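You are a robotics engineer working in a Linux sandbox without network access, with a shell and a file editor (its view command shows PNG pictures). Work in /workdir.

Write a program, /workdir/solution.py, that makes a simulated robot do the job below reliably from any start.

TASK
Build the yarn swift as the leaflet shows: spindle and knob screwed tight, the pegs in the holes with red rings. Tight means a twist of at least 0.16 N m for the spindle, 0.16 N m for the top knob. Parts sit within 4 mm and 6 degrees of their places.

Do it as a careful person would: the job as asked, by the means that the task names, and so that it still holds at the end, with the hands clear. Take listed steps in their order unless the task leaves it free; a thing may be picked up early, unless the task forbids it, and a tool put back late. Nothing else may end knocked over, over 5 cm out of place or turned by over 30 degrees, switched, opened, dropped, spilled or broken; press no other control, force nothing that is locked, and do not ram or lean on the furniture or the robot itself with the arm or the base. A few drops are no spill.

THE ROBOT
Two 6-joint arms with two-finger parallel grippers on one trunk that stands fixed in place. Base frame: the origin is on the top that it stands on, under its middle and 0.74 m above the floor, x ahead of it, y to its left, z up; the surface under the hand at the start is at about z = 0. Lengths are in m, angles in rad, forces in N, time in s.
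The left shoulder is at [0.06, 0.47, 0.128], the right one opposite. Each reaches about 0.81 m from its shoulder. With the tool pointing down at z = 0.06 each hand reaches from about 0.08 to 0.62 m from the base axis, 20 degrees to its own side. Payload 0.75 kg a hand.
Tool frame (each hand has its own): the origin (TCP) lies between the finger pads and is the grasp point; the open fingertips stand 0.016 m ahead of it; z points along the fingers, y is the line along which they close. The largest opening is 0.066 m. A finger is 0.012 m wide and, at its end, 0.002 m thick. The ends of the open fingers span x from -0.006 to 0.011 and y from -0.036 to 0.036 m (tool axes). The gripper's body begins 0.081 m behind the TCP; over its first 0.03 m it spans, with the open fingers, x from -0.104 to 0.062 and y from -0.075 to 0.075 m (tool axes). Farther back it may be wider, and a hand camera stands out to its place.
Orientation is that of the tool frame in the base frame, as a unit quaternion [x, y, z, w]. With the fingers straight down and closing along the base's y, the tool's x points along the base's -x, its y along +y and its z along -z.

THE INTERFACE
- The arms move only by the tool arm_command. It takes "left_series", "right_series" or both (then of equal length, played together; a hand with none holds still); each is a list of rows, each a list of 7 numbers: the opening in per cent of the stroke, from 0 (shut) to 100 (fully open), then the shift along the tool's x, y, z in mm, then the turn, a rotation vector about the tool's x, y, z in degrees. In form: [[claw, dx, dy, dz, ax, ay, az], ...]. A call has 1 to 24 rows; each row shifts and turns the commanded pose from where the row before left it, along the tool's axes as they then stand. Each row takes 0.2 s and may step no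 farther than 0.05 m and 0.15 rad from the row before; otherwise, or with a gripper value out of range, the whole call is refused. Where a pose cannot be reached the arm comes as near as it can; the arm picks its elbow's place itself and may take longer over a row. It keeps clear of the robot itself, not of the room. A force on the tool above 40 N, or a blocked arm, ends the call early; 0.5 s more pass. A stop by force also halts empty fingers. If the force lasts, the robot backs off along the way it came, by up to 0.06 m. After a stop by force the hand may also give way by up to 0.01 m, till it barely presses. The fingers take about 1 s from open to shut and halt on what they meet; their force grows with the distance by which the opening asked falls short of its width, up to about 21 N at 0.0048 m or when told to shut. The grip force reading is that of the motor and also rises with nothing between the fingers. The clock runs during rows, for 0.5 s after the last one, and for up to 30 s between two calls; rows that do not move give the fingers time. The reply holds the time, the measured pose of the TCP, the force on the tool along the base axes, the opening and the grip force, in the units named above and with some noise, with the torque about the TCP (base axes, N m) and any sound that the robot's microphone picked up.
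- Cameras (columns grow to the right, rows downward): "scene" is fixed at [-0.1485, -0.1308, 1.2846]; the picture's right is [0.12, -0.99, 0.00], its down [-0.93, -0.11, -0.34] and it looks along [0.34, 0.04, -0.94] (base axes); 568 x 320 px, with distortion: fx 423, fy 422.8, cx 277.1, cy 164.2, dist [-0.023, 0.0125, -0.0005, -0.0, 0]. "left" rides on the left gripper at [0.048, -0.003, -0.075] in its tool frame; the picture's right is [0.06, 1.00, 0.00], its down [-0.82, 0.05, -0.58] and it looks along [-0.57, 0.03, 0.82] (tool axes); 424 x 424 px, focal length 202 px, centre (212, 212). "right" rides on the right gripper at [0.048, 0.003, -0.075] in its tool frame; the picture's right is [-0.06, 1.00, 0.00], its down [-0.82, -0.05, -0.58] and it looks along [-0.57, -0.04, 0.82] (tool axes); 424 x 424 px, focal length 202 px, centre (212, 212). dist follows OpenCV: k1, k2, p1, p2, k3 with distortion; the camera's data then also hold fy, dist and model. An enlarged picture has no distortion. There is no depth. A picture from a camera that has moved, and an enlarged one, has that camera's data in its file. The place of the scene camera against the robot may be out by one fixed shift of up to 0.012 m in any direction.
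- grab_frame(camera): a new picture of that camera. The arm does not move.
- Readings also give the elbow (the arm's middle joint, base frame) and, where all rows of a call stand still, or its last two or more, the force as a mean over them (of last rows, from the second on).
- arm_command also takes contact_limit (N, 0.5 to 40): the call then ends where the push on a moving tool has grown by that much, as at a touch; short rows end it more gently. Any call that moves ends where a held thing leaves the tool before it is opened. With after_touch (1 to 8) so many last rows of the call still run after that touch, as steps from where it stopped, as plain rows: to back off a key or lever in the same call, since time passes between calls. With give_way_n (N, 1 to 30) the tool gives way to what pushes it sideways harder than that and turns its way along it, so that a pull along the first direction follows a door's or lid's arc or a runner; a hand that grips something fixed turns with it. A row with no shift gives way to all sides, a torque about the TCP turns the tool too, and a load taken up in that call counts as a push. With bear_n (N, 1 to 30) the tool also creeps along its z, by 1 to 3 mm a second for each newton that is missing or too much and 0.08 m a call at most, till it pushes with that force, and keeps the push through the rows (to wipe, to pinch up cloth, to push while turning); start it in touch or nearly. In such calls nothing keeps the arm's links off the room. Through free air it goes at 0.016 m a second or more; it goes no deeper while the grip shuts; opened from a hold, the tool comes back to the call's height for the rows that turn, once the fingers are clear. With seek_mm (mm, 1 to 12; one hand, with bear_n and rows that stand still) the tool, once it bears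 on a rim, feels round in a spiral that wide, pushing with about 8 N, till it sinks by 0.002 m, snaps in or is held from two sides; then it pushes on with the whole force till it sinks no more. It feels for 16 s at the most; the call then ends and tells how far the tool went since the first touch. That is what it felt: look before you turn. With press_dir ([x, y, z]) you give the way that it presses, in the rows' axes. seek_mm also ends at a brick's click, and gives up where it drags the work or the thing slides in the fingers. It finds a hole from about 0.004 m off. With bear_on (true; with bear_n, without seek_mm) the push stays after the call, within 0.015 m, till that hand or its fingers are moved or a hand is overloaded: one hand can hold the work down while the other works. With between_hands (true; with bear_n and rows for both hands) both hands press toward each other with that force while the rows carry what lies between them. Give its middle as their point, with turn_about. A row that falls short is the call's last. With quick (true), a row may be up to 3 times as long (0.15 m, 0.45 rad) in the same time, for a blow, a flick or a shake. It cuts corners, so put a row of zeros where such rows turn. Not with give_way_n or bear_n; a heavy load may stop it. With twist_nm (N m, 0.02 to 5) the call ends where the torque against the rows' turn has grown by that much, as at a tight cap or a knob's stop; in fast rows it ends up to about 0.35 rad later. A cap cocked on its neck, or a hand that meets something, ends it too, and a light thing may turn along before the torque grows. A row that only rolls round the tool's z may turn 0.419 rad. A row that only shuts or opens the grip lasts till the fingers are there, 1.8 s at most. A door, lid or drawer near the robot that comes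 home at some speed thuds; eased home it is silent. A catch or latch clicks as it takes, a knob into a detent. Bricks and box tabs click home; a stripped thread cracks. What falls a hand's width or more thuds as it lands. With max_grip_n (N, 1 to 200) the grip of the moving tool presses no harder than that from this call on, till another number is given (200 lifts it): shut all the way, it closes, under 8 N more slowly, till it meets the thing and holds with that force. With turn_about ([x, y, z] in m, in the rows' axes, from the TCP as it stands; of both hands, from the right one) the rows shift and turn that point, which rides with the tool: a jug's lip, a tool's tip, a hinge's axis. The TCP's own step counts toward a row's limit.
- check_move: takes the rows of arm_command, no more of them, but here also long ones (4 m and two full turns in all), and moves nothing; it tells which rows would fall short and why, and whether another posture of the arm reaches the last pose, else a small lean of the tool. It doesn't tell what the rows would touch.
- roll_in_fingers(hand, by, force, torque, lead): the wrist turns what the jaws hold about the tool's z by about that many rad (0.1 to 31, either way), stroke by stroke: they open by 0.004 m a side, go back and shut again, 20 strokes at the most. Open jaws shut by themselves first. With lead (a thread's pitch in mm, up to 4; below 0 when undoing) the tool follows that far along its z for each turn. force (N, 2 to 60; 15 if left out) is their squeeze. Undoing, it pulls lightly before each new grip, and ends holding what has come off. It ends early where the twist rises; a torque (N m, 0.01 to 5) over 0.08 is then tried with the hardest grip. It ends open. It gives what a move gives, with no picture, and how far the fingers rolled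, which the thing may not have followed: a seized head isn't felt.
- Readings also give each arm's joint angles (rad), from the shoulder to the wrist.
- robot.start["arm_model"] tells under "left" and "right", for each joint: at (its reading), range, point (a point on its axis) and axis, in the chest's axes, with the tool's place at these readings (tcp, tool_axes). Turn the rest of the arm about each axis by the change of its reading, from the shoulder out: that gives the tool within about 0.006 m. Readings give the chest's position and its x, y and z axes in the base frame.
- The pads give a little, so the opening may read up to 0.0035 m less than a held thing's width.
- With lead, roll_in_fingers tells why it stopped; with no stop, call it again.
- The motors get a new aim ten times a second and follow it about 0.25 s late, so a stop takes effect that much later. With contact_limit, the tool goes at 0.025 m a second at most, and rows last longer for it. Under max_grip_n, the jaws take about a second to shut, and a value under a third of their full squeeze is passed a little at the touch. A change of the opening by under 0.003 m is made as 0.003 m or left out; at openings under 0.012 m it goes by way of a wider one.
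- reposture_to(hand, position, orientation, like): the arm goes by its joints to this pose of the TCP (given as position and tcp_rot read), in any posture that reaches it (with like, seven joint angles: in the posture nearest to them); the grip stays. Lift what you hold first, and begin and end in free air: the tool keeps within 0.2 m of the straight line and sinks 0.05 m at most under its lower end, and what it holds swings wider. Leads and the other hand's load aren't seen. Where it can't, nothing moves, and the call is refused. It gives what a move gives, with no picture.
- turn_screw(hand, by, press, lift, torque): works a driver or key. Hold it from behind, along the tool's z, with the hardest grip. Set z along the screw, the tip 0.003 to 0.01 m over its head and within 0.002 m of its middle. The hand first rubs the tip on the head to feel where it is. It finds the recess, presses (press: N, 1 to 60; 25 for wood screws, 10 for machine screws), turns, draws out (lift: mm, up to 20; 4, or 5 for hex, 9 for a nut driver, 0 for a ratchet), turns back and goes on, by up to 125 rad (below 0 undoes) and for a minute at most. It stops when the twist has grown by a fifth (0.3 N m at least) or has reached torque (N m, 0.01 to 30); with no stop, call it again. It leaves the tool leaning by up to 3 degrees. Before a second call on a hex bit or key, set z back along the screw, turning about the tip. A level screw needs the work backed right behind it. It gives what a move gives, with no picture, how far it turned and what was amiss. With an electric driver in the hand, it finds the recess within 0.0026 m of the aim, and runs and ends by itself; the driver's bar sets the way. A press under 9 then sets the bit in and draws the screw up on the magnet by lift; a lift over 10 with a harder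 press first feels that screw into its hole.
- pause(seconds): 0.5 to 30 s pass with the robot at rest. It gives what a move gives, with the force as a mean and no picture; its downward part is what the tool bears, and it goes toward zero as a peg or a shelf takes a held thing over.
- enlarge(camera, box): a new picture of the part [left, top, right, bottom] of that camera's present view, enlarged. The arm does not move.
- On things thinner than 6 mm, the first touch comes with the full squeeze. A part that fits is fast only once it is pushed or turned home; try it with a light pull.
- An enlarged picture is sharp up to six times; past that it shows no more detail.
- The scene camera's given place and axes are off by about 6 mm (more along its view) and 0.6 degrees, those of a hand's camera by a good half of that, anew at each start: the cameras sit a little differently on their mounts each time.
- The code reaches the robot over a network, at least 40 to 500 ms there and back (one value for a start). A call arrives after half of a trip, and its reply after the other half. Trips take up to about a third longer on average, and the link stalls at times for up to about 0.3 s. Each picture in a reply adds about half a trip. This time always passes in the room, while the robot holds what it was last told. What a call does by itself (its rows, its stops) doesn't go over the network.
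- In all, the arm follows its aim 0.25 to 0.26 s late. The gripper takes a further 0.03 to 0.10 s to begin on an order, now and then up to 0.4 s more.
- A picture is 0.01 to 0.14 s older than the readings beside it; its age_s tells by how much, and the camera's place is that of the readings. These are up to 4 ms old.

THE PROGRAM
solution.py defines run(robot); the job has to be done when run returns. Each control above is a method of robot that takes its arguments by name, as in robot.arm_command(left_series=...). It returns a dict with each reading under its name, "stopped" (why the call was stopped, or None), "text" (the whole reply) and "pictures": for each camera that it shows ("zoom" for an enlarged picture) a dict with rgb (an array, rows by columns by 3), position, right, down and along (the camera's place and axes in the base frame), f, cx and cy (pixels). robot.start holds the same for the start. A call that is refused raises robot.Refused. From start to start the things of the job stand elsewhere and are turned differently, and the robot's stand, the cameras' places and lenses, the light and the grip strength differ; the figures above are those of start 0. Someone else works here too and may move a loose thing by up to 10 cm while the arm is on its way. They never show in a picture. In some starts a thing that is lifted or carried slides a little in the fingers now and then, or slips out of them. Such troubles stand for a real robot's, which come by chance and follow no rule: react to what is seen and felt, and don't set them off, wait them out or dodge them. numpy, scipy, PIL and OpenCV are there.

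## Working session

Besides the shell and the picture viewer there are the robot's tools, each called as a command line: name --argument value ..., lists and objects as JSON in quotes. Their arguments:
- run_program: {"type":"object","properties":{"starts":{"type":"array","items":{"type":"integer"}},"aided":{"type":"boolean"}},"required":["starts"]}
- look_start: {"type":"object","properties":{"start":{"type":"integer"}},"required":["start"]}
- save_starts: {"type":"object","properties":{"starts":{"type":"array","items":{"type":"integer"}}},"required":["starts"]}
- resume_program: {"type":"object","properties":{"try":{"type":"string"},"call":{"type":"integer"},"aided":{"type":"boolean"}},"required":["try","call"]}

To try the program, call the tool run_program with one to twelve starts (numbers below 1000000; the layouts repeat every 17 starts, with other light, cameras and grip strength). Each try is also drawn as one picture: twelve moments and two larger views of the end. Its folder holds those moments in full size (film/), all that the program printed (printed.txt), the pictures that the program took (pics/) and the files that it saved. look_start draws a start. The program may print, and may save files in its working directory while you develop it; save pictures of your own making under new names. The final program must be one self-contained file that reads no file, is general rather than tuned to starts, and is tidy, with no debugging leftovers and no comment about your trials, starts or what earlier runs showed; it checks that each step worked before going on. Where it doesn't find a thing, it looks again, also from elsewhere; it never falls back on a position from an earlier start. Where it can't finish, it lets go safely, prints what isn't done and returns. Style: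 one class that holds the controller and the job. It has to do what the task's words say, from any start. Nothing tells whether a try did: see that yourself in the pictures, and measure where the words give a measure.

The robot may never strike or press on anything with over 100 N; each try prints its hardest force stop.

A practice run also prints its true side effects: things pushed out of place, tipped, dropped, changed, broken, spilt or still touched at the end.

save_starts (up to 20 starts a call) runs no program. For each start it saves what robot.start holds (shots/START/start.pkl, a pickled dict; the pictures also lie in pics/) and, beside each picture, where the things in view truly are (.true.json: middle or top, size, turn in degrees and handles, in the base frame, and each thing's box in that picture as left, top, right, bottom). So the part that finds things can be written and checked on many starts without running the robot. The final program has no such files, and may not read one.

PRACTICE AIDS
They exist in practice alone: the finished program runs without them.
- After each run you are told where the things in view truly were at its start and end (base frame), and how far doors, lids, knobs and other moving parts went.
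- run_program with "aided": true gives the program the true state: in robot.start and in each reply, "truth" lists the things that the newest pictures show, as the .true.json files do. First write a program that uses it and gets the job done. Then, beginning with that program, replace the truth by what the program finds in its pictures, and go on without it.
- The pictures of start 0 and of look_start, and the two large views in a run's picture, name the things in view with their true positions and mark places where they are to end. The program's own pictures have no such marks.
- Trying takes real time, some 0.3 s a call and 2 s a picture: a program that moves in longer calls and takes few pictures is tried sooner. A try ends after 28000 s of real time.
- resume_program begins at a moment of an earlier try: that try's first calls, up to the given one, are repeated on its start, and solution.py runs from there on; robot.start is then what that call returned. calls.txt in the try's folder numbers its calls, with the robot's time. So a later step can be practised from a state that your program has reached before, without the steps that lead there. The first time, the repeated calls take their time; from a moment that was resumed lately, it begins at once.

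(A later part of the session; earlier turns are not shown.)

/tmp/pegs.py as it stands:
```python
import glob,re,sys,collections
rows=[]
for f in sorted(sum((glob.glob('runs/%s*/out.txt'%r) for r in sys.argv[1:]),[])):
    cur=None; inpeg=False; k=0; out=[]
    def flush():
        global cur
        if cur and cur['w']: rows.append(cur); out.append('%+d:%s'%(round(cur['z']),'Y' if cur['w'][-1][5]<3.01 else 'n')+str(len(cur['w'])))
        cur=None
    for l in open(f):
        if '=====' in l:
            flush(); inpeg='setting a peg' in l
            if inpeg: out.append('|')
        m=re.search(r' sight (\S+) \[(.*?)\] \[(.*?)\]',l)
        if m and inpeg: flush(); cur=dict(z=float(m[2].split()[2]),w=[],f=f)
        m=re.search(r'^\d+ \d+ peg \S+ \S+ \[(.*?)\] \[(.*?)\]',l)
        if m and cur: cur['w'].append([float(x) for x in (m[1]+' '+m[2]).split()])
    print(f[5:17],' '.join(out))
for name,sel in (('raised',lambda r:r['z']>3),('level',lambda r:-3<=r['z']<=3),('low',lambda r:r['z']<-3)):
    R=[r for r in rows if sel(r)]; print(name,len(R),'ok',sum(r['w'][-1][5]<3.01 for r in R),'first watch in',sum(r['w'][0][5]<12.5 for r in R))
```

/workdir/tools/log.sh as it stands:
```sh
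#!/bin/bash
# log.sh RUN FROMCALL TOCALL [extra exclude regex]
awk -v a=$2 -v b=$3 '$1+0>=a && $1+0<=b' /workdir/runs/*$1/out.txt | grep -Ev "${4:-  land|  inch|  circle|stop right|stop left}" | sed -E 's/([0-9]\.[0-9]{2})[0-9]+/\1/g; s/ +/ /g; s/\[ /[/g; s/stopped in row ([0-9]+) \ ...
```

run_program --starts '[154,157,158,159,160,161,162,164,165,168,170,172]'

```text
start 154: the program ran to its end; ended at 1995 s after 798 calls; force stops 0; side effects: none; picture: runs/044_start154/film.png
truly, at the start (base frame, m): swift foot middle [0.269, -0.144, 0.017], turned -108.0 degrees; thick washer middle [0.099, -0.085, 0.004], turned 175.0 degrees; pale arm middle [0.426, -0.11, 0.021], turned -93.0 degrees; dark arm middle [0.488, -0.342, 0.016], turned 91.0 degrees; yarn peg middle [0.297, 0.117, 0.061], turned 99.0 degrees; yarn peg middle [0.313, 0.018, 0.061], turned 99.0 degrees; yarn peg middle [0.258, -0.303, 0.061], turned 114.0 degrees; yarn peg middle [0.298, -0.395, 0.061], turned 114.0 degrees; spindle middle [0.406, 0.176, 0.015], turned 12.0 degrees; top knob middle [0.37, -0.432, 0.012], turned 13.0 degrees; spindle rack middle [0.305, 0.068, 0.012], turned -81.0 degrees; arm rest middle [0.458, -0.111, 0.006], turned -93.0 degrees; peg holder middle [0.278, -0.349, 0.012], turned -66.0 degrees; leaflet middle [0.632, -0.157, 0.133], turned -92.0 degrees; eye white middle [0.298, 0.429, 0.006], turned -90.0 degrees
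truly, at the end (base frame, m): swift foot middle [0.266, -0.163, 0.017], turned -116.0 degrees; pale arm middle [0.266, -0.163, 0.073], turned 127.0 degrees; dark arm middle [0.266, -0.163, 0.073], turned 37.0 degrees; yarn peg middle [0.146, -0.253, 0.119], turned 103.0 degrees; yarn peg middle [0.386, -0.073, 0.119], turned 115.0 degrees; yarn peg middle [0.355, -0.283, 0.119], turned 115.0 degrees; yarn peg middle [0.177, -0.042, 0.119], turned -88.0 degrees; spindle middle [0.266, -0.163, 0.059], turned 39.0 degrees; top knob middle [0.266, -0.163, 0.095], turned -144.0 degrees; iris middle [0.298, 0.53, 0.006], turned 90.0 degrees; eye white middle [0.298, 0.429, 0.006], turned -90.0 degrees; lid frame middle [0.413, 0.455, 0.015], turned -90.0 degrees; peg holder middle [0.275, -0.348, 0.012], turned -66.0 degrees; frame rest middle [0.413, 0.455, 0.005], turned -90.0 degrees; oval plate middle [0.346, 0.73, 0.026], turned -90.0 degrees; thumb nut middle [0.503, 0.56, 0.006], turned 90.0 degrees
While putting on the spindle: the spindle is no longer where it was

start 157: the program ran to its end; ended at 1868 s after 844 calls; force stops 0; side effects: none; picture: runs/044_start157/film.png
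truly, at the start (base frame, m): swift foot middle [0.196, -0.141, 0.017], turned 34.0 degrees; thick washer middle [0.399, 0.0, 0.004], turned -165.0 degrees; pale arm middle [0.335, -0.15, 0.021], turned -90.0 degrees; dark arm middle [0.399, -0.15, 0.021], turned -90.0 degrees; yarn peg middle [0.141, 0.115, 0.061], turned 95.0 degrees; yarn peg middle [0.15, 0.016, 0.061], turned 95.0 degrees; yarn peg middle [0.243, -0.313, 0.061], turned 100.0 degrees; yarn peg middle [0.261, -0.411, 0.061], turned 100.0 degrees; spindle middle [0.317, 0.138, 0.015], turned -80.0 degrees; top knob middle [0.144, -0.305, 0.012], turned -96.0 degrees; peg holder middle [0.252, -0.362, 0.012], turned -80.0 degrees; spindle rack middle [0.146, 0.066, 0.012], turned -85.0 degrees; leaflet middle [0.536, -0.162, 0.133], turned -92.0 degrees; arm rest middle [0.367, -0.15, 0.006], turned -90.0 degrees
truly, at the end (base frame, m): swift foot middle [0.191, -0.168, 0.017], turned 42.0 degrees; pale arm middle [0.191, -0.168, 0.073], turned -176.0 degrees; dark arm middle [0.191, -0.168, 0.073], turned 94.0 degrees; yarn peg middle [0.181, -0.018, 0.119], turned 110.0 degrees; yarn peg middle [0.201, -0.318, 0.119], turned 139.0 degrees; yarn peg middle [0.34, -0.158, 0.119], turned 144.0 degrees; yarn peg middle [0.041, -0.178, 0.119], turned 133.0 degrees; spindle middle [0.191, -0.168, 0.059], turned -47.0 degrees; top knob middle [0.191, -0.168, 0.095], turned -48.0 degrees; lid frame middle [0.313, 0.455, 0.015], turned -90.0 degrees; iris middle [0.198, 0.53, 0.006], turned 90.0 degrees; frame rest middle [0.313, 0.455, 0.005], turned -90.0 degrees; eye white middle [0.198, 0.429, 0.006], turned -90.0 degrees; thumb nut middle [0.403, 0.5, 0.006], turned 90.0 degrees; peg holder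 middle [0.25, -0.364, 0.012], turned -80.0 degrees; oval plate middle [0.246, 0.73, 0.026], turned -90.0 degrees

start 158: the program ran to its end; ended at 503 s after 223 calls; force stops 0; side effects: none; picture: runs/044_start158/film.png
truly, at the start (base frame, m): swift foot middle [0.27, -0.147, 0.017], turned -121.0 degrees; thick washer middle [0.247, 0.202, 0.004], turned -102.0 degrees; pale arm middle [0.449, -0.144, 0.021], turned -91.0 degrees; dark arm middle [0.513, -0.145, 0.021], turned -91.0 degrees; yarn peg middle [0.318, 0.115, 0.061], turned 104.0 degrees; yarn peg middle [0.342, 0.018, 0.061], turned 104.0 degrees; yarn peg middle [0.302, -0.34, 0.061], turned 80.0 degrees; yarn peg middle [0.285, -0.438, 0.061], turned 80.0 degrees; spindle middle [0.442, 0.183, 0.015], turned -88.0 degrees; top knob middle [0.18, -0.525, 0.012], turned 132.0 degrees; spindle rack middle [0.33, 0.067, 0.012], turned -76.0 degrees; arm rest middle [0.481, -0.144, 0.006], turned -91.0 degrees; peg holder middle [0.294, -0.389, 0.012], turned -100.0 degrees; leaflet middle [0.645, -0.15, 0.133], turned -90.0 degrees
truly, at the end (base frame, m): swift foot middle [0.27, -0.148, 0.017], turned -121.0 degrees; thick washer middle [0.247, 0.202, 0.004], turned -102.0 degrees; pale arm middle [0.449, -0.144, 0.021], turned -91.0 degrees; dark arm middle [0.513, -0.145, 0.021], turned -91.0 degrees; yarn peg middle [0.318, 0.115, 0.061], turned 104.0 degrees; yarn peg middle [0.342, 0.018, 0.061], turned 104.0 degrees; yarn peg middle [0.302, -0.34, 0.061], turned 80.0 degrees; yarn peg middle [0.285, -0.438, 0.061], turned 80.0 degrees; spindle middle [0.244, -0.557, 0.015], turned 108.0 degrees; top knob middle [0.18, -0.525, 0.012], turned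 132.0 degrees; iris middle [0.298, 0.53, 0.006], turned 90.0 degrees; eye white middle [0.298, 0.429, 0.006], turned -90.0 degrees; peg holder middle [0.294, -0.389, 0.012], turned -100.0 degrees; lid frame middle [0.413, 0.455, 0.015], turned -90.0 degrees; frame rest middle [0.413, 0.455, 0.005], turned -90.0 degrees; oval plate middle [0.346, 0.73, 0.026], turned -90.0 degrees
While putting on the spindle: the spindle does not find its thread
While putting on the spindle: the spindle does not find its thread
While putting on the spindle: the spindle swung round in the fingers
While putting on the spindle: there is no free spot for the spindle
While putting on the spindle: there is no free spot for the spindle
While putting on the spindle: there is no free spot for the spindle
While putting on the spindle: there is no free spot for the spindle
While putting on the spindle: there is no free spot for the spindle
While putting on the spindle: there is no free spot for the spindle

start 159: the program ran to its end; ended at 1675 s after 765 calls; force stops 0; side effects: none; picture: runs/044_start159/film.png
truly, at the start (base frame, m): swift foot middle [0.234, -0.088, 0.017], turned -93.0 degrees; thick washer middle [0.535, 0.091, 0.004], turned 118.0 degrees; pale arm middle [0.358, -0.064, 0.021], turned -92.0 degrees; dark arm middle [0.422, -0.066, 0.021], turned -92.0 degrees; yarn peg middle [0.187, 0.191, 0.061], turned 101.0 degrees; yarn peg middle [0.206, 0.093, 0.061], turned 101.0 degrees; yarn peg middle [0.21, -0.269, 0.061], turned 113.0 degrees; yarn peg middle [0.249, -0.361, 0.061], turned 113.0 degrees; spindle middle [0.361, 0.175, 0.015], turned -104.0 degrees; top knob middle [0.369, -0.418, 0.012], turned -24.0 degrees; spindle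 rack middle [0.196, 0.142, 0.012], turned -79.0 degrees; arm rest middle [0.39, -0.065, 0.006], turned -92.0 degrees; peg holder middle [0.229, -0.315, 0.012], turned -67.0 degrees; leaflet middle [0.586, -0.223, 0.133], turned -92.0 degrees
truly, at the end (base frame, m): swift foot middle [0.237, -0.104, 0.017], turned -91.0 degrees; pale arm middle [0.237, -0.104, 0.073], turned 132.0 degrees; dark arm middle [0.237, -0.104, 0.073], turned 43.0 degrees; yarn peg middle [0.347, -0.002, 0.119], turned 122.0 degrees; yarn peg middle [0.128, -0.206, 0.119], turned 149.0 degrees; yarn peg middle [0.136, 0.007, 0.119], turned 20.0 degrees; yarn peg middle [0.338, -0.215, 0.119], turned 130.0 degrees; spindle middle [0.237, -0.104, 0.059], turned -49.0 degrees; top knob middle [0.237, -0.104, 0.095], turned -161.0 degrees; iris middle [0.248, 0.58, 0.006], turned 90.0 degrees; eye white middle [0.248, 0.479, 0.006], turned -90.0 degrees; lid frame middle [0.363, 0.505, 0.015], turned -90.0 degrees; frame rest middle [0.363, 0.505, 0.005], turned -90.0 degrees; thumb nut middle [0.453, 0.55, 0.006], turned 90.0 degrees; thumb nut middle [0.453, 0.61, 0.006], turned 90.0 degrees; peg holder middle [0.228, -0.317, 0.012], turned -67.0 degrees

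start 160: the program ran to its end; ended at 1828 s after 831 calls; force stops 0; side effects: none; picture: runs/044_start160/film.png
truly, at the start (base frame, m): swift foot middle [0.188, -0.125, 0.017], turned 165.0 degrees; thick washer middle [0.279, 0.287, 0.004], turned 112.0 degrees; pale arm middle [0.399, -0.111, 0.021], turned -91.0 degrees; dark arm middle [0.462, -0.112, 0.021], turned -91.0 degrees; yarn peg middle [0.287, 0.157, 0.061], turned 106.0 degrees; yarn peg middle [0.315, 0.061, 0.061], turned 106.0 degrees; yarn peg middle [0.303, -0.291, 0.061], turned 95.0 degrees; yarn peg middle [0.311, -0.391, 0.061], turned 95.0 degrees; spindle middle [0.3, 0.002, 0.015], turned -9.0 degrees; top knob middle [0.223, -0.329, 0.012], turned 34.0 degrees; spindle rack middle [0.301, 0.109, 0.012], turned -74.0 degrees; peg holder middle [0.307, -0.341, 0.012], turned -85.0 degrees; arm rest middle [0.43, -0.111, 0.006], turned -91.0 degrees; leaflet middle [0.595, -0.1, 0.133], turned -90.0 degrees
truly, at the end (base frame, m): swift foot middle [0.187, -0.156, 0.017], turned 149.0 degrees; thick washer middle [0.187, -0.157, 0.06], turned -146.0 degrees; pale arm middle [0.187, -0.157, 0.073], turned -96.0 degrees; dark arm middle [0.187, -0.157, 0.073], turned -5.0 degrees; yarn peg middle [0.038, -0.142, 0.119], turned -180.0 degrees; yarn peg middle [0.337, -0.171, 0.119], turned 117.0 degrees; yarn peg middle [0.172, -0.306, 0.119], turned 118.0 degrees; yarn peg middle [0.202, -0.007, 0.119], turned 160.0 degrees; top knob middle [0.187, -0.156, 0.095], turned 65.0 degrees; iris middle [0.248, 0.58, 0.006], turned 90.0 degrees; eye white middle [0.248, 0.479, 0.006], turned -90.0 degrees; lid frame middle [0.363, 0.505, 0.015], turned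 -90.0 degrees; frame rest middle [0.363, 0.505, 0.005], turned -90.0 degrees; peg holder middle [0.307, -0.341, 0.012], turned -85.0 degrees; thumb nut middle [0.453, 0.55, 0.006], turned 90.0 degrees; thumb nut middle [0.453, 0.61, 0.006], turned 90.0 degrees
While putting on the knob: the knob does not find its thread

start 161: the program ran to its end; ended at 2167 s after 829 calls; force stops 0; side effects: none; picture: runs/044_start161/film.png
truly, at the start (base frame, m): swift foot middle [0.314, -0.141, 0.017], turned 175.0 degrees; thick washer middle [0.165, -0.046, 0.004], turned -35.0 degrees; pale arm middle [0.438, -0.134, 0.021], turned -89.0 degrees; dark arm middle [0.502, -0.134, 0.021], turned -89.0 degrees; yarn peg middle [0.344, 0.118, 0.061], turned 91.0 degrees; yarn peg middle [0.345, 0.018, 0.061], turned 91.0 degrees; yarn peg middle [0.269, -0.268, 0.061], turned 91.0 degrees; yarn peg middle [0.272, -0.368, 0.061], turned 91.0 degrees; spindle middle [0.302, 0.225, 0.015], turned -44.0 degrees; top knob middle [0.456, -0.383, 0.012], turned 104.0 degrees; spindle rack middle [0.344, 0.068, 0.012], turned -89.0 degrees; peg holder middle [0.27, -0.318, 0.012], turned -89.0 degrees; arm rest middle [0.47, -0.134, 0.006], turned -89.0 degrees; leaflet middle [0.641, -0.14, 0.133], turned -91.0 degrees; eye white middle [0.298, 0.429, 0.006], turned -90.0 degrees; lid frame middle [0.413, 0.455, 0.015], turned -90.0 degrees
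truly, at the end (base frame, m): swift foot middle [0.312, -0.165, 0.017], turned 171.0 degrees; pale arm middle [0.312, -0.165, 0.073], turned -71.0 degrees; dark arm middle [0.312, -0.165, 0.073], turned 19.0 degrees; yarn peg middle [0.17, -0.214, 0.119], turned 97.0 degrees; yarn peg middle [0.454, -0.116, 0.119], turned 111.0 degrees; yarn peg middle [0.263, -0.023, 0.119], turned 143.0 degrees; yarn peg middle [0.361, -0.307, 0.119], turned 89.0 degrees; spindle middle [0.312, -0.165, 0.059], turned -49.0 degrees; top knob middle [0.312, -0.165, 0.095], turned -56.0 degrees; iris middle [0.298, 0.53, 0.006], turned 90.0 degrees; eye white middle [0.298, 0.429, 0.006], turned -90.0 degrees; lid frame middle [0.413, 0.455, 0.015], turned -90.0 degrees; frame rest middle [0.413, 0.455, 0.005], turned -90.0 degrees; oval plate middle [0.346, 0.73, 0.026], turned -90.0 degrees; peg holder middle [0.268, -0.32, 0.012], turned -88.0 degrees; thumb nut middle [0.503, 0.56, 0.006], turned 90.0 degrees
While setting a peg in the dark arm: the swift is no longer where it was

start 162: the program ran to its end; ended at 1958 s after 813 calls; force stops 0; side effects: none; picture: runs/044_start162/film.png
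truly, at the start (base frame, m): swift foot middle [0.17, -0.121, 0.017], turned -70.0 degrees; thick washer middle [0.11, 0.23, 0.004], turned -90.0 degrees; pale arm middle [0.307, -0.168, 0.021], turned -91.0 degrees; dark arm middle [0.371, -0.169, 0.021], turned -91.0 degrees; yarn peg middle [0.203, 0.209, 0.061], turned 94.0 degrees; yarn peg middle [0.21, 0.109, 0.061], turned 94.0 degrees; yarn peg middle [0.148, -0.297, 0.061], turned 109.0 degrees; yarn peg middle [0.182, -0.391, 0.061], turned 109.0 degrees; spindle middle [0.253, 0.219, 0.015], turned 81.0 degrees; top knob middle [0.294, -0.416, 0.012], turned 128.0 degrees; spindle rack middle [0.206, 0.159, 0.012], turned -86.0 degrees; arm rest middle [0.339, -0.169, 0.006], turned -91.0 degrees; leaflet middle [0.544, -0.207, 0.133], turned -88.0 degrees; peg holder middle [0.165, -0.344, 0.012], turned -71.0 degrees
truly, at the end (base frame, m): swift foot middle [0.17, -0.142, 0.017], turned -125.0 degrees; thick washer middle [0.17, -0.142, 0.06], turned -121.0 degrees; pale arm middle [0.17, -0.142, 0.073], turned 89.0 degrees; dark arm middle [0.17, -0.142, 0.073], turned 179.0 degrees; yarn peg middle [0.173, 0.008, 0.119], turned 16.0 degrees; yarn peg middle [0.02, -0.14, 0.119], turned 115.0 degrees; yarn peg middle [0.32, -0.144, 0.119], turned -37.0 degrees; yarn peg middle [0.167, -0.292, 0.119], turned 167.0 degrees; spindle middle [0.17, -0.142, 0.059], turned -109.0 degrees; top knob middle [0.17, -0.142, 0.095], turned -41.0 degrees; lid frame middle [0.313, 0.505, 0.015], turned -90.0 degrees; frame rest middle [0.313, 0.505, 0.005], turned -90.0 degrees; iris middle [0.198, 0.58, 0.006], turned 90.0 degrees; eye white middle [0.198, 0.479, 0.006], turned -90.0 degrees; peg holder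 middle [0.163, -0.346, 0.012], turned -70.0 degrees; leaflet middle [0.544, 0.78, 0.133], turned -90.0 degrees
While setting a peg in the dark arm: a peg is not where it was in its rack

start 164: the program ran to its end; ended at 2025 s after 897 calls; force stops 0; side effects: none; picture: runs/044_start164/film.png
truly, at the start (base frame, m): swift foot middle [0.207, -0.074, 0.017], turned 88.0 degrees; thick washer middle [0.439, 0.219, 0.004], turned 41.0 degrees; pale arm middle [0.43, -0.111, 0.021], turned -89.0 degrees; dark arm middle [0.508, -0.092, 0.021], turned -90.0 degrees; yarn peg middle [0.21, 0.207, 0.061], turned 103.0 degrees; yarn peg middle [0.233, 0.109, 0.061], turned 103.0 degrees; yarn peg middle [0.336, -0.164, 0.061], turned 89.0 degrees; yarn peg middle [0.335, -0.264, 0.061], turned 89.0 degrees; spindle middle [0.19, 0.058, 0.015], turned 127.0 degrees; top knob middle [0.229, -0.219, 0.012], turned 134.0 degrees; spindle rack middle [0.221, 0.158, 0.012], turned -77.0 degrees; peg holder middle [0.335, -0.214, 0.012], turned -91.0 degrees; arm rest middle [0.475, -0.068, 0.006], turned -90.0 degrees; leaflet middle [0.648, -0.062, 0.133], turned -91.0 degrees
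truly, at the end (base frame, m): swift foot middle [0.214, -0.098, 0.017], turned 79.0 degrees; thick washer middle [0.213, -0.098, 0.06], turned 9.0 degrees; pale arm middle [0.213, -0.098, 0.073], turned 109.0 degrees; dark arm middle [0.213, -0.098, 0.073], turned 19.0 degrees; yarn peg middle [0.165, 0.044, 0.119], turned -180.0 degrees; yarn peg middle [0.071, -0.146, 0.119], turned 152.0 degrees; yarn peg middle [0.262, -0.24, 0.119], turned 85.0 degrees; yarn peg middle [0.355, -0.049, 0.119], turned -26.0 degrees; top knob middle [0.214, -0.098, 0.095], turned 62.0 degrees; lid frame middle [0.413, 0.555, 0.015], turned -90.0 degrees; frame rest middle [0.413, 0.555, 0.005], turned -90.0 degrees; thumb nut middle [0.503, 0.6, 0.006], turned 90.0 degrees; peg holder middle [0.333, -0.214, 0.012], turned -90.0 degrees
While putting on the washer: the left fingers missed the washer
While setting a peg in the dark arm: the right fingers missed the peg

start 165: the program ran to its end; ended at 1761 s after 784 calls; force stops 0; side effects: none; picture: runs/044_start165/film.png
truly, at the start (base frame, m): swift foot middle [0.178, -0.056, 0.017], turned 94.0 degrees; thick washer middle [0.38, 0.304, 0.004], turned 21.0 degrees; pale arm middle [0.329, -0.011, 0.021], turned -92.0 degrees; dark arm middle [0.393, -0.013, 0.021], turned -92.0 degrees; yarn peg middle [0.205, 0.253, 0.061], turned 91.0 degrees; yarn peg middle [0.206, 0.153, 0.061], turned 91.0 degrees; yarn peg middle [0.163, -0.241, 0.061], turned 106.0 degrees; yarn peg middle [0.19, -0.337, 0.061], turned 106.0 degrees; spindle middle [0.112, 0.155, 0.015], turned 155.0 degrees; top knob middle [0.263, -0.274, 0.012], turned 36.0 degrees; arm rest middle [0.361, -0.012, 0.006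], turned -92.0 degrees; spindle rack middle [0.205, 0.203, 0.012], turned -89.0 degrees; leaflet middle [0.549, -0.051, 0.133], turned -90.0 degrees; peg holder middle [0.176, -0.289, 0.012], turned -74.0 degrees; lid frame middle [0.313, 0.555, 0.015], turned -90.0 degrees; frame rest middle [0.313, 0.555, 0.005], turned -90.0 degrees
truly, at the end (base frame, m): swift foot middle [0.204, -0.071, 0.017], turned 109.0 degrees; thick washer middle [0.203, -0.071, 0.06], turned 107.0 degrees; pale arm middle [0.204, -0.071, 0.073], turned 127.0 degrees; dark arm middle [0.204, -0.071, 0.073], turned 38.0 degrees; yarn peg middle [0.114, 0.049, 0.119], turned -8.0 degrees; yarn peg middle [0.323, 0.021, 0.119], turned 123.0 degrees; yarn peg middle [0.085, -0.163, 0.119], turned 179.0 degrees; yarn peg middle [0.294, -0.191, 0.119], turned 116.0 degrees; spindle middle [0.204, -0.071, 0.059], turned -22.0 degrees; top knob middle [0.204, -0.071, 0.095], turned -153.0 degrees; lid frame middle [0.313, 0.555, 0.015], turned -90.0 degrees; frame rest middle [0.313, 0.555, 0.005], turned -90.0 degrees; eye white middle [0.198, 0.529, 0.006], turned -90.0 degrees; iris middle [0.198, 0.63, 0.006], turned 90.0 degrees; peg holder middle [0.174, -0.293, 0.012], turned -74.0 degrees; leaflet middle [0.545, 0.83, 0.133], turned -90.0 degrees

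start 168: the program ran to its end; ended at 1566 s after 746 calls; force stops 0; side effects: none; picture: runs/044_start168/film.png
truly, at the start (base frame, m): swift foot middle [0.243, -0.271, 0.017], turned -157.0 degrees; thick washer middle [0.304, 0.178, 0.004], turned 71.0 degrees; pale arm middle [0.428, -0.31, 0.021], turned -98.0 degrees; dark arm middle [0.492, -0.318, 0.021], turned -98.0 degrees; yarn peg middle [0.237, 0.017, 0.061], turned 112.0 degrees; yarn peg middle [0.274, -0.076, 0.061], turned 112.0 degrees; yarn peg middle [0.316, -0.429, 0.061], turned 86.0 degrees; yarn peg middle [0.309, -0.528, 0.061], turned 86.0 degrees; spindle middle [0.415, 0.131, 0.015], turned 2.0 degrees; top knob middle [0.19, -0.589, 0.012], turned -79.0 degrees; peg holder middle [0.313, -0.478, 0.012], turned -94.0 degrees; lid frame middle [0.413, 0.355, 0.015], turned -90.0 degrees; iris middle [0.298, 0.43, 0.006], turned 90.0 degrees; thumb nut middle [0.503, 0.46, 0.006], turned 90.0 degrees; frame rest middle [0.413, 0.355, 0.005], turned -90.0 degrees; thumb nut middle [0.503, 0.4, 0.006], turned 90.0 degrees
truly, at the end (base frame, m): swift foot middle [0.23, -0.297, 0.017], turned -18.0 degrees; thick washer middle [0.23, -0.297, 0.06], turned -8.0 degrees; pale arm middle [0.23, -0.297, 0.073], turned -103.0 degrees; dark arm middle [0.23, -0.297, 0.073], turned 166.0 degrees; yarn peg middle [0.375, -0.334, 0.119], turned 56.0 degrees; yarn peg middle [0.084, -0.261, 0.119], turned 18.0 degrees; yarn peg middle [0.194, -0.443, 0.119], turned 94.0 degrees; yarn peg middle [0.265, -0.151, 0.119], turned 162.0 degrees; spindle middle [0.23, -0.297, 0.059], turned 56.0 degrees; top knob middle [0.23, -0.297, 0.095], turned 76.0 degrees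; peg holder middle [0.31, -0.479, 0.012], turned -94.0 degrees; oval plate middle [0.346, 0.63, 0.026], turned -90.0 degrees; iris middle [0.298, 0.43, 0.006], turned 90.0 degrees; eye white middle [0.298, 0.329, 0.006], turned -90.0 degrees; lid frame middle [0.413, 0.355, 0.015], turned -90.0 degrees; frame rest middle [0.413, 0.355, 0.005], turned -90.0 degrees
While putting on the washer: the right fingers missed the washer

start 170: the program ran to its end; ended at 1733 s after 782 calls; force stops 0; side effects: none; picture: runs/044_start170/film.png
truly, at the start (base frame, m): swift foot middle [0.237, -0.147, 0.017], turned 88.0 degrees; thick washer middle [0.53, 0.14, 0.004], turned -84.0 degrees; pale arm middle [0.417, -0.111, 0.021], turned -86.0 degrees; dark arm middle [0.481, -0.106, 0.021], turned -86.0 degrees; yarn peg middle [0.304, 0.094, 0.061], turned 70.0 degrees; yarn peg middle [0.27, 0.0, 0.061], turned 70.0 degrees; yarn peg middle [0.244, -0.303, 0.061], turned 115.0 degrees; yarn peg middle [0.287, -0.394, 0.061], turned 115.0 degrees; spindle middle [0.253, 0.215, 0.015], turned -112.0 degrees; top knob middle [0.389, -0.392, 0.012], turned -99.0 degrees; spindle rack middle [0.287, 0.047, 0.012], turned -110.0 degrees; peg holder middle [0.266, -0.348, 0.012], turned -65.0 degrees; arm rest middle [0.449, -0.108, 0.006], turned -86.0 degrees; leaflet middle [0.638, -0.135, 0.133], turned -87.0 degrees; lid frame middle [0.413, 0.455, 0.015], turned -90.0 degrees; frame rest middle [0.413, 0.455, 0.005], turned -90.0 degrees
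truly, at the end (base frame, m): swift foot middle [0.233, -0.17, 0.017], turned 81.0 degrees; thick washer middle [0.233, -0.17, 0.06], turned -159.0 degrees; pale arm middle [0.234, -0.17, 0.073], turned 122.0 degrees; dark arm middle [0.234, -0.17, 0.073], turned 32.0 degrees; yarn peg middle [0.107, -0.25, 0.119], turned 148.0 degrees; yarn peg middle [0.361, -0.09, 0.119], turned 49.0 degrees; yarn peg middle [0.154, -0.043, 0.119], turned -129.0 degrees; yarn peg middle [0.314, -0.297, 0.119], turned 134.0 degrees; spindle middle [0.233, -0.17, 0.059], turned -70.0 degrees; top knob middle [0.233, -0.17, 0.095], turned 111.0 degrees; iris middle [0.298, 0.53, 0.006], turned 90.0 degrees; eye white middle [0.298, 0.429, 0.006], turned -90.0 degrees; peg holder middle [0.263, -0.349, 0.012], turned -64.0 degrees; lid frame middle [0.413, 0.455, 0.015], turned -90.0 degrees; frame rest middle [0.413, 0.455, 0.005], turned -90.0 degrees; oval plate middle [0.346, 0.73, 0.026], turned -90.0 degrees
While putting on the spindle: the spindle swung round in the fingers
While putting on the spindle: the right fingers missed the spindle
While putting on the spindle: the spindle swung round in the fingers

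start 172: the program ran to its end; ended at 1880 s after 778 calls; force stops 0; side effects: none; picture: runs/044_start172/film.png
truly, at the start (base frame, m): swift foot middle [0.221, -0.179, 0.017], turned -176.0 degrees; thick washer middle [0.439, 0.036, 0.004], turned -97.0 degrees; pale arm middle [0.412, -0.023, 0.015], turned 85.0 degrees; dark arm middle [0.503, -0.112, 0.021], turned -93.0 degrees; yarn peg middle [0.288, 0.047, 0.061], turned 107.0 degrees; yarn peg middle [0.317, -0.049, 0.061], turned 107.0 degrees; yarn peg middle [0.34, -0.317, 0.061], turned 74.0 degrees; yarn peg middle [0.314, -0.413, 0.061], turned 74.0 degrees; spindle middle [0.308, 0.179, 0.015], turned -179.0 degrees; top knob middle [0.415, -0.489, 0.012], turned 30.0 degrees; spindle rack middle [0.303, -0.001, 0.012], turned -73.0 degrees; peg holder middle [0.327, -0.365, 0.012], turned -106.0 degrees; arm rest middle [0.471, -0.11, 0.006], turned -93.0 degrees; leaflet middle [0.649, -0.146, 0.133], turned -91.0 degrees
truly, at the end (base frame, m): swift foot middle [0.216, -0.205, 0.017], turned 153.0 degrees; pale arm middle [0.216, -0.205, 0.073], turned 91.0 degrees; dark arm middle [0.216, -0.205, 0.073], turned 0.0 degrees; yarn peg middle [0.066, -0.205, 0.119], turned 129.0 degrees; yarn peg middle [0.366, -0.204, 0.119], turned 126.0 degrees; yarn peg middle [0.218, -0.355, 0.119], turned 71.0 degrees; yarn peg middle [0.215, -0.055, 0.119], turned 145.0 degrees; spindle middle [0.216, -0.205, 0.059], turned -87.0 degrees; top knob middle [0.216, -0.205, 0.095], turned -106.0 degrees; iris middle [0.298, 0.53, 0.006], turned 90.0 degrees; eye white middle [0.298, 0.429, 0.006], turned -90.0 degrees; peg holder middle [0.326, -0.365, 0.012],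 turned -106.0 degrees; lid frame middle [0.413, 0.455, 0.015], turned -90.0 degrees; frame rest middle [0.413, 0.455, 0.005], turned -90.0 degrees; oval plate middle [0.346, 0.73, 0.026], turned -90.0 degrees; thumb nut middle [0.503, 0.56, 0.006], turned 90.0 degrees
```

```bash
cd /workdir && python3 /tmp/pegs.py 044; tools/log.sh 044_start158 60 230 "  inch|  circle"
```

```text
044_start154 | +1:Y2 | +1:Y2 | -1:Y3 | +5:Y3
044_start157 | -2:Y3 | +2:Y2 | +0:Y3 | +5:Y2
044_start158 
044_start159 | +1:Y2 | +1:Y2 | +1:Y3 | +6:Y2
044_start160 | +0:Y2 | +1:Y3 | -1:Y3 | +8:Y3
044_start161 | +0:Y3 | +0:Y3 | -1:n6 | +1:Y4 | +1:Y3
044_start162 | -2:Y2 | +1:Y4 | | -1:Y3 | +6:Y2
044_start164 | +0:Y3 | +1:Y2 | +1:Y3 | | +7:Y2
044_start165 | +1:Y2 | +2:Y2 | +1:Y2 | +1:Y2
044_start168 | +0:Y2 | +0:Y2 | -1:Y2 | +6:Y2
044_start170 | +0:Y2 | +2:Y2 | +3:Y2 | +4:Y2
044_start172 | +0:Y2 | +0:Y2 | +0:Y2 | +0:Y2
raised 8 ok 8 first watch in 6
level 37 ok 36 first watch in 22
low 0 ok 0 first watch in 0
62 96 calibration 29 5667 4890 [[-2.3 3.2 -6.7 17.1 6.4 -55.1 -0.3 1. 3.6 -4.3 1.8 -0.2]
62 96 detect foot 0.78 [269.2 -145.7 16.7 1.5 0.5]
62 96 detect pale arm 0.71 [448.2 -141.6 20.9 89.6 0.5]
62 96 detect dark arm 0.71 [512.3 -141.9 20.4 89.5 0.4]
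62 96 detect rack 0.77 [328.2 68.7 12.1 103.8 0.5]
62 96 detect peg 0.56 [339.9 19.9 61. 104.8 0.2]
62 96 detect peg 0.56 [316.2 117.2 61.2 91.6 0.2]
62 96 detect rack 0.76 [293.2 -386.9 12.9 80.2 0.9]
62 96 detect peg 0.6 [284.5 -436.3 61.5 80.1 0.4]
62 96 detect peg 0.66 [301.7 -337.6 61.2 82.3 0.2]
62 96 detect spindle 0.49 [440.9 185. 14.4 3.6 88.5]
62 96 detect knob 0.63 [179. -524.8 10.6 -8.3 2.5]
62 96 detect washer 0.65 [244.6 203.9 5. -1.2 1.7]
62 96 ===== putting on the spindle real 245 cpu 26
67 132 swift 0.84 [0.36 -0.15 0.42 0. ]
74 151 detect spindle 0.41 [440.3 184.7 14.1 93.2 89.5]
74 151 way spindle left right 2.7
77 158 last look spindle 0.46 [0.43 0.21 0.33 0.69 -1.85 -0.01]
78 160 land [0.06 -0.67 2.3 ]
79 162 reached [-0.49 -0.32 -0.23]
80 164 gap spindle 27.3
82 165 in hand spindle 0.53 [-0.85 0.44 -1.37 0.01 0.31 -0.06]
84 169 in hand spindle 0.62 [-0.84 0.45 -0.57 0.01 -1.13 0.24]
87 175 last look spindle 0.6 [-1.67 -0.79 0.07 0.03 0.57 0.19]
88 177 land [1.95 -0.65 -0.84]
89 180 land [-0.88 -0.3 -0.29]
90 182 reached [2.08 0.45 0.51]
91 183 gap spindle 28.29
97 194 in hand spindle 0.68 [-2.63 0.18 -1.66 0.22 -0.25 -0. ]
102 202 in hand spindle 0.63 [-4.26 0.15 -0.02 -0.03 1.69 0. ]
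102 202 sight 0.78 [-0.28 0.45 -0.64] [-0.14 0.06 0. ]
103 205 land [-1.07 3.35 -0.49]
104 207 land [0.94 0.58 2.72]
107 210 rim 8.48 [5.66 -7.91]
109 214 land [0.74 1.21 7.61]
110 216 land [-0.09 -1.68 -0.96]
111 218 land [-1.21 -1.25 0.65]
112 220 land [-0.71 0.15 -0.6 ]
114 222 lower 7.52 7.18 [2.38 1.86] [-1.1, -2.2, 12.4]
116 227 wiggle 0.8 7.72 [2.15 0.38] [-1.1, -2.2, 10.4]
118 231 wiggle 1.5 7.64 [2.48 0.89] [-1.2, -1.9, 11.2]
118 231 TROUBLE the spindle does not find its thread
120 233 ===== putting on the spindle real 452 cpu 34
126 250 swift 0.77 [-0.11 -0.73 1.73 -0. ]
133 268 in hand spindle 0.66 [-3.72 0.16 -2.17 0.03 -3.37 0.01]
133 268 sight 0.81 [-0.12 0.19 -1.62] [-0.13 0.08 -0. ]
134 271 land [0.18 2.95 1.18]
135 273 land [1.71 0.26 -1.12]
137 275 rim 9.69 [4.49 -7.98]
139 279 land [0.99 0.92 5.08]
140 281 land [-0.48 -0.09 -0.03]
142 283 lower 8.90 8.39 [2.63 0.17] [-0.2, -0.9, 10.9]
144 287 wiggle 0.8 8.74 [2.54 0.01] [-2.1, -0.4, 14.0]
146 292 wiggle 1.5 8.72 [2.28 -0.2 ] [-0.3, -2.7, 12.6]
146 292 TROUBLE the spindle does not find its thread
148 294 ===== putting on the spindle real 557 cpu 37
153 309 swift 0.75 [0.17 0.08 1.67 -0. ]
159 325 in hand spindle 0.72 [-2.74 0.01 -3.29 -0.68 -15.2 -0.15]
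159 325 TROUBLE the spindle swung round in the fingers
159 325 ===== putting on the spindle real 603 cpu 40
163 340 swift 0.77 [0.09 -0.24 -0.16 -0. ]
163 340 TROUBLE there is no free spot for the spindle
163 340 ===== putting on the spindle real 641 cpu 56
165 357 swift 0.78 [0.13 0.41 0.03 -0. ]
165 357 TROUBLE there is no free spot for the spindle
165 357 ===== putting on the spindle real 675 cpu 69
167 372 swift 0.78 [-0.03 -0.14 -0.09 -0. ]
167 372 TROUBLE there is no free spot for the spindle
167 372 ===== putting on the spindle real 702 cpu 80
169 384 swift 0.78 [0.05 0.02 -0.03 -0. ]
169 384 TROUBLE there is no free spot for the spindle
169 384 ===== putting on the spindle real 731 cpu 94
171 399 swift 0.79 [-0.24 -0.09 -0.06 -0. ]
171 399 TROUBLE there is no free spot for the spindle
171 399 ===== putting on the spindle real 761 cpu 106
173 412 swift 0.79 [0.21 -0.02 0.23 -0. ]
173 412 TROUBLE there is no free spot for the spindle
173 412 ===== putting on the spindle real 801 cpu 120
173 412 ===== putting on the spindle real 801 cpu 120
```

View /workdir/runs/044_start158/film.png

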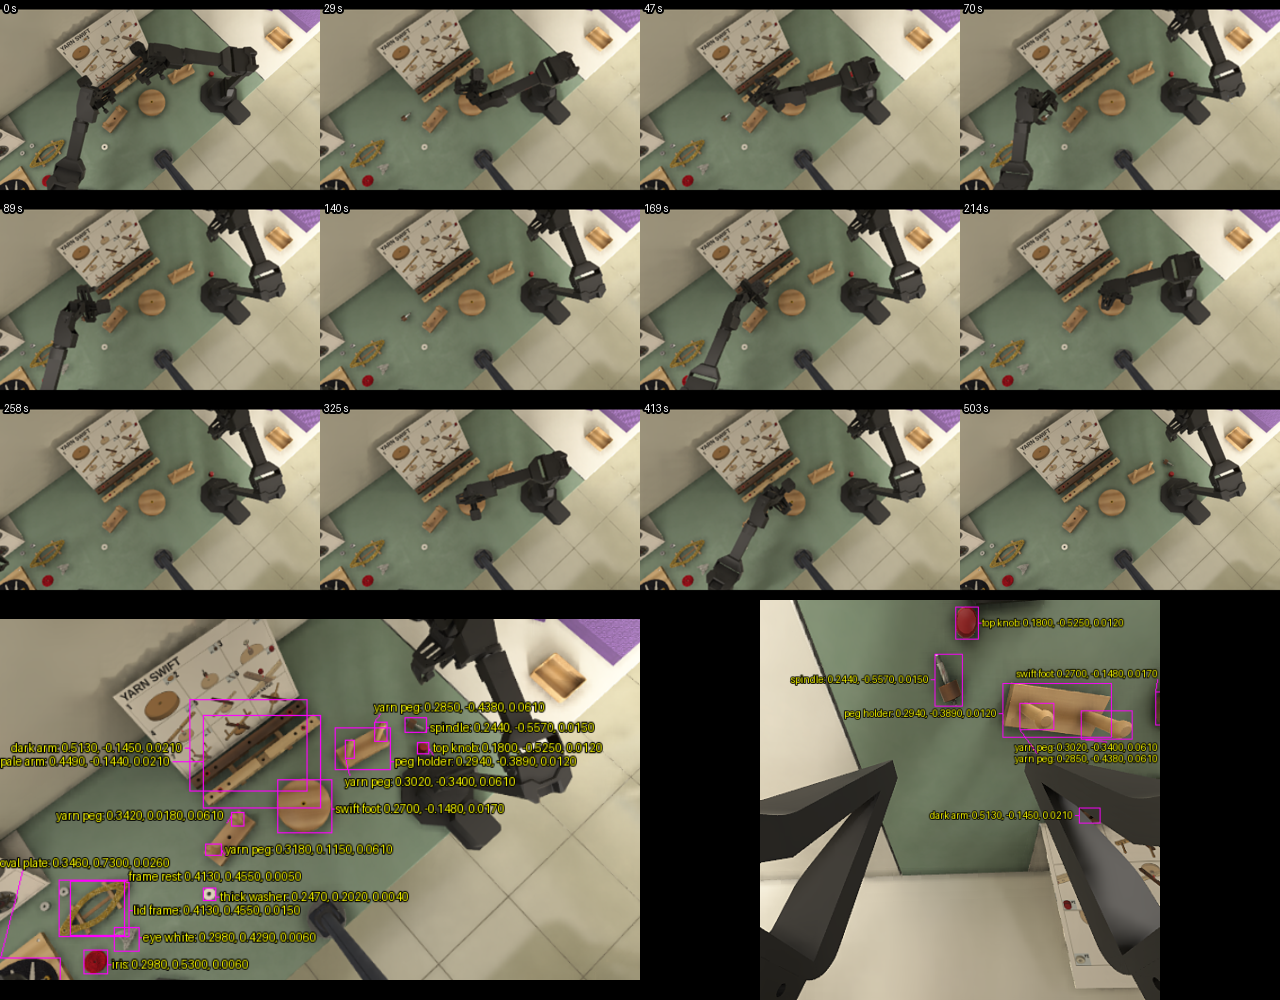

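```bash
cd /workdir && cat tools/py && sed -n 1,200p dev/truth.py | head -70 && grep -n "GRIPS\|SEATS\|RESTS" src/b_shapes.py | head -20 && sed -n '/^def grip/,/^ROCKING/p' src/b_shapes.py | head -90
```

```text
#!/bin/bash
cd /workdir; tools/build.sh; OMP_NUM_THREADS=1 OPENBLAS_NUM_THREADS=1 PYTHONPATH=$PYTHONPATH:/workdir python "$@"
import json,glob,re,os,numpy as np
from swift import *
def truth(start):
    T={}
    for s in os.listdir('/workdir/shots'):
        if int(s)%17==start%17:
            for f in glob.glob(f'/workdir/shots/{s}/pics/*.true.json'):
                for t in json.load(open(f))['things']: T[(t['name'],tuple(np.round(t['centre'],2)))]=t
    return list(T.values())
NAMES={'swift foot':'foot','thick washer':'washer','pale arm':'pale arm','dark arm':'dark arm','yarn peg':'peg','spindle':'spindle','top knob':'knob','spindle rack':'rack','peg holder':'rack'}
def gauge(b): return shift(.06,0,0)@turn('z',np.mean([b.offset[h][0] for h in SIDES]))@shift(-.06,0,0)
def true_things(start,G=np.eye(4)):
    out=[];furn=[]
    for t in truth(start):
        P=G@shift(*t['centre'])@turn('z',t['yaw']*DEG)
        if t['name'] in NAMES:
            n=NAMES[t['name']]; s=SHAPES[n]; out.append(Record(name=n,shape=s,pose=P@turn('y' if n=='spindle' else 'x',t['tilt']*DEG)@shift(*-s.middle),raw=t))
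        elif t['name']=='leaflet' and t['centre'][1]<0.3: furn.append(block(P,(-.22,.22),(-.1,.1),(-.14,.14)))
    return out,furn or [block(np.eye(4),(.52,1),(-.6,.1),(0,.28))]
def start_no(): return int(re.search(r'start(\d+)$',os.getcwd()).group(1))
def snapshot(b):
    A=[b.foot,*b.racks,*b.parts.values(),*b.pegs]; ix=lambda t:None if t is None else [i for i,u in enumerate(A) if u is t][0]
    d={k:v for k,v in vars(b).items() if k not in('robot','foot','racks','parts','pegs','things','swift','held','note','state','first_survey') and not callable(v)}
    return d,[{k:(ix(v) if k=='rack' else v) for k,v in vars(t).items() if k!='shape'} for t in A],[ix(t) for t in b.things],[ix(t) for t in b.swift],{h:ix(t) for h,t in b.held.items()}
def restore(b,s):
    A=[b.foot,*b.racks,*b.parts.values(),*b.pegs]; vars(b).update(s[0])
    for t,v in zip(A,s[1]):
        vars(t).update(v); t.rack=None if v['rack'] is None else A[v['rack']]
        if t.grip: t.grip=next((g for g in GRIPS[t.name] if np.abs(g.tool-t.grip.tool).sum()<0.01),t.grip)
    b.things=[A[i] for i in s[2]]; b.swift=[A[i] for i in s[3]]; b.held={h:None if i is None else A[i] for h,i in s[4].items()}
125:ARM_RESTS = [(21, 0), (9, 0), (27, 90), (27, -90), (15, 90), (15, -90), (18, 30), (18, -30), (21, 180), (9, 180)]
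126:RESTS = {name: [resting(name, *rest) for rest in rests] for name, rests in {
127:    "foot": [(17, 0)], "rack": [(12, 0)], "pale arm": ARM_RESTS, "dark arm": ARM_RESTS,
132:ODD_RESTS = {name: [shift(0, 0, floor) @ leaning(name, tilt) for floor in (24 * MM, FOOT_TOP) for tilt in tilts]
148:ARM_GRIPS = (grips(30, (32, 0, 9), (0, -12, 12, -25, 25, -38), 10)
151:GRIPS = {
155:    "pale arm": ARM_GRIPS,
156:    "dark arm": ARM_GRIPS,
174:SEATS = {"spindle": seat(24, 10), "washer": seat(56, 37), "pale arm": seat(64, 29),
def grips(width, place, pitches, ahead=0.0, rolls=(0,), final=True, cost=0.0):
    """Tool poses in a part's axes that hold its point place (mm) this far ahead of the TCP, at several pitches."""
    return [Record(width=width * MM, final=final, cost=cost + 0.006 * abs(pitch) * final,
                   tool=shift(*np.array(place) * MM) @ turn("x", roll * DEG) @ turn("y", (180 - pitch) * DEG)
                   @ shift(-FINGERTIP[0] * (pitch != 0), 0, -(ahead + 4 * abs(np.sin(2 * pitch * DEG))) * MM))
            for pitch in pitches for roll in rolls]


ARM_GRIPS = (grips(30, (32, 0, 9), (0, -12, 12, -25, 25, -38), 10)
             + grips(18, (45, 0, 9), (0, -20, 20, -35), 9, (90, -90), False)
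             + grips(30, (45, 0, 9), (0, -20, 20, -35), 10, (180,), False))
GRIPS = {
    "spindle": grips(29, (0, 0, 21), (0,), 13) + grips(29, (0, 0, 17), (90, -90, 108, -108, 125, -125), 5, final=False)
    + grips(10, (0, 0, 49), (90, -90, 65, -65), 8, final=False, cost=1.0),
    "washer": grips(32, (0, 0, 4.5), (0, -12, 12, -24, 24, -36, 36, -48, 48), 13),
    "pale arm": ARM_GRIPS,
    "dark arm": ARM_GRIPS,
    "knob": grips(29, (0, 0, 12), (0,), 9.5)
    + grips(29, (0, 0, 12), (-15, 15, -30, 30, -45, 45, 90, -90), 6, final=False)
    + grips(29, (0, 0, 9), (180, 155, -155), 10, final=False),
    "peg": grips(21, (0, 0, 97), (0, -12, 15, 30, 42), 4) + grips(16, (0, 0, 58), (55, -70, -90), 9, cost=0.4)
    + grips(16, (0, 0, 58), (90,), 9, final=False),
}
# Where the fingertips may press on a large thing to drag it, from its middle.
PRESS_SPOTS = {"foot": np.vstack([ring_points([0, 0, 0], radius, 16)[0] for radius in (0.04, 0.06)]),
               "peg": np.outer([0, -0.025, 0.025], UP),
               **dict.fromkeys(ARMS, np.outer([-190, -150, -100, -60, -25, 25, 60, 100, 150, 190], (MM, 0, 0)))}


def seat(height, depth, nose=0.0, yaw=0.0):
    """Where a part sits on the foot (a peg: on its hole), how deep it goes on and how high its nose is; in mm."""
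    return Record(place=shift(0, 0, height * MM) @ turn("z", yaw), depth=depth * MM, nose=nose * MM * UP)


SEATS = {"spindle": seat(24, 10), "washer": seat(56, 37), "pale arm": seat(64, 29),
         "dark arm": seat(64, 20, 9, np.pi / 2), "knob": seat(83, 10), "peg": seat(2, 16)}
STROKE = 5.2  # how far the wrist rolls in one stroke
LEAD = 1.25 * MM / (2 * np.pi)  # how far a screw sinks for each radian
MOST_SINK = 4.8 * MM  # in one stroke, so that the fingertips stay off what lies under the screw
TIGHT, AMPLE = 0.21, 0.25  # N m beyond the torque that is read while a screw runs free: the least, and the aim
RUNNING_PRESS = 4  # N
# How far the command is moved for each N that is read too much: sideways, and upward per square metre of reach.
SIDE_GIVE, GIVE = 0.3 * MM, 4.5 * MM
SCREWS = ("spindle", "knob")
ROCKING = (0, -2 * DEG, 2 * DEG)  # how an arm may tilt on the spindle
```

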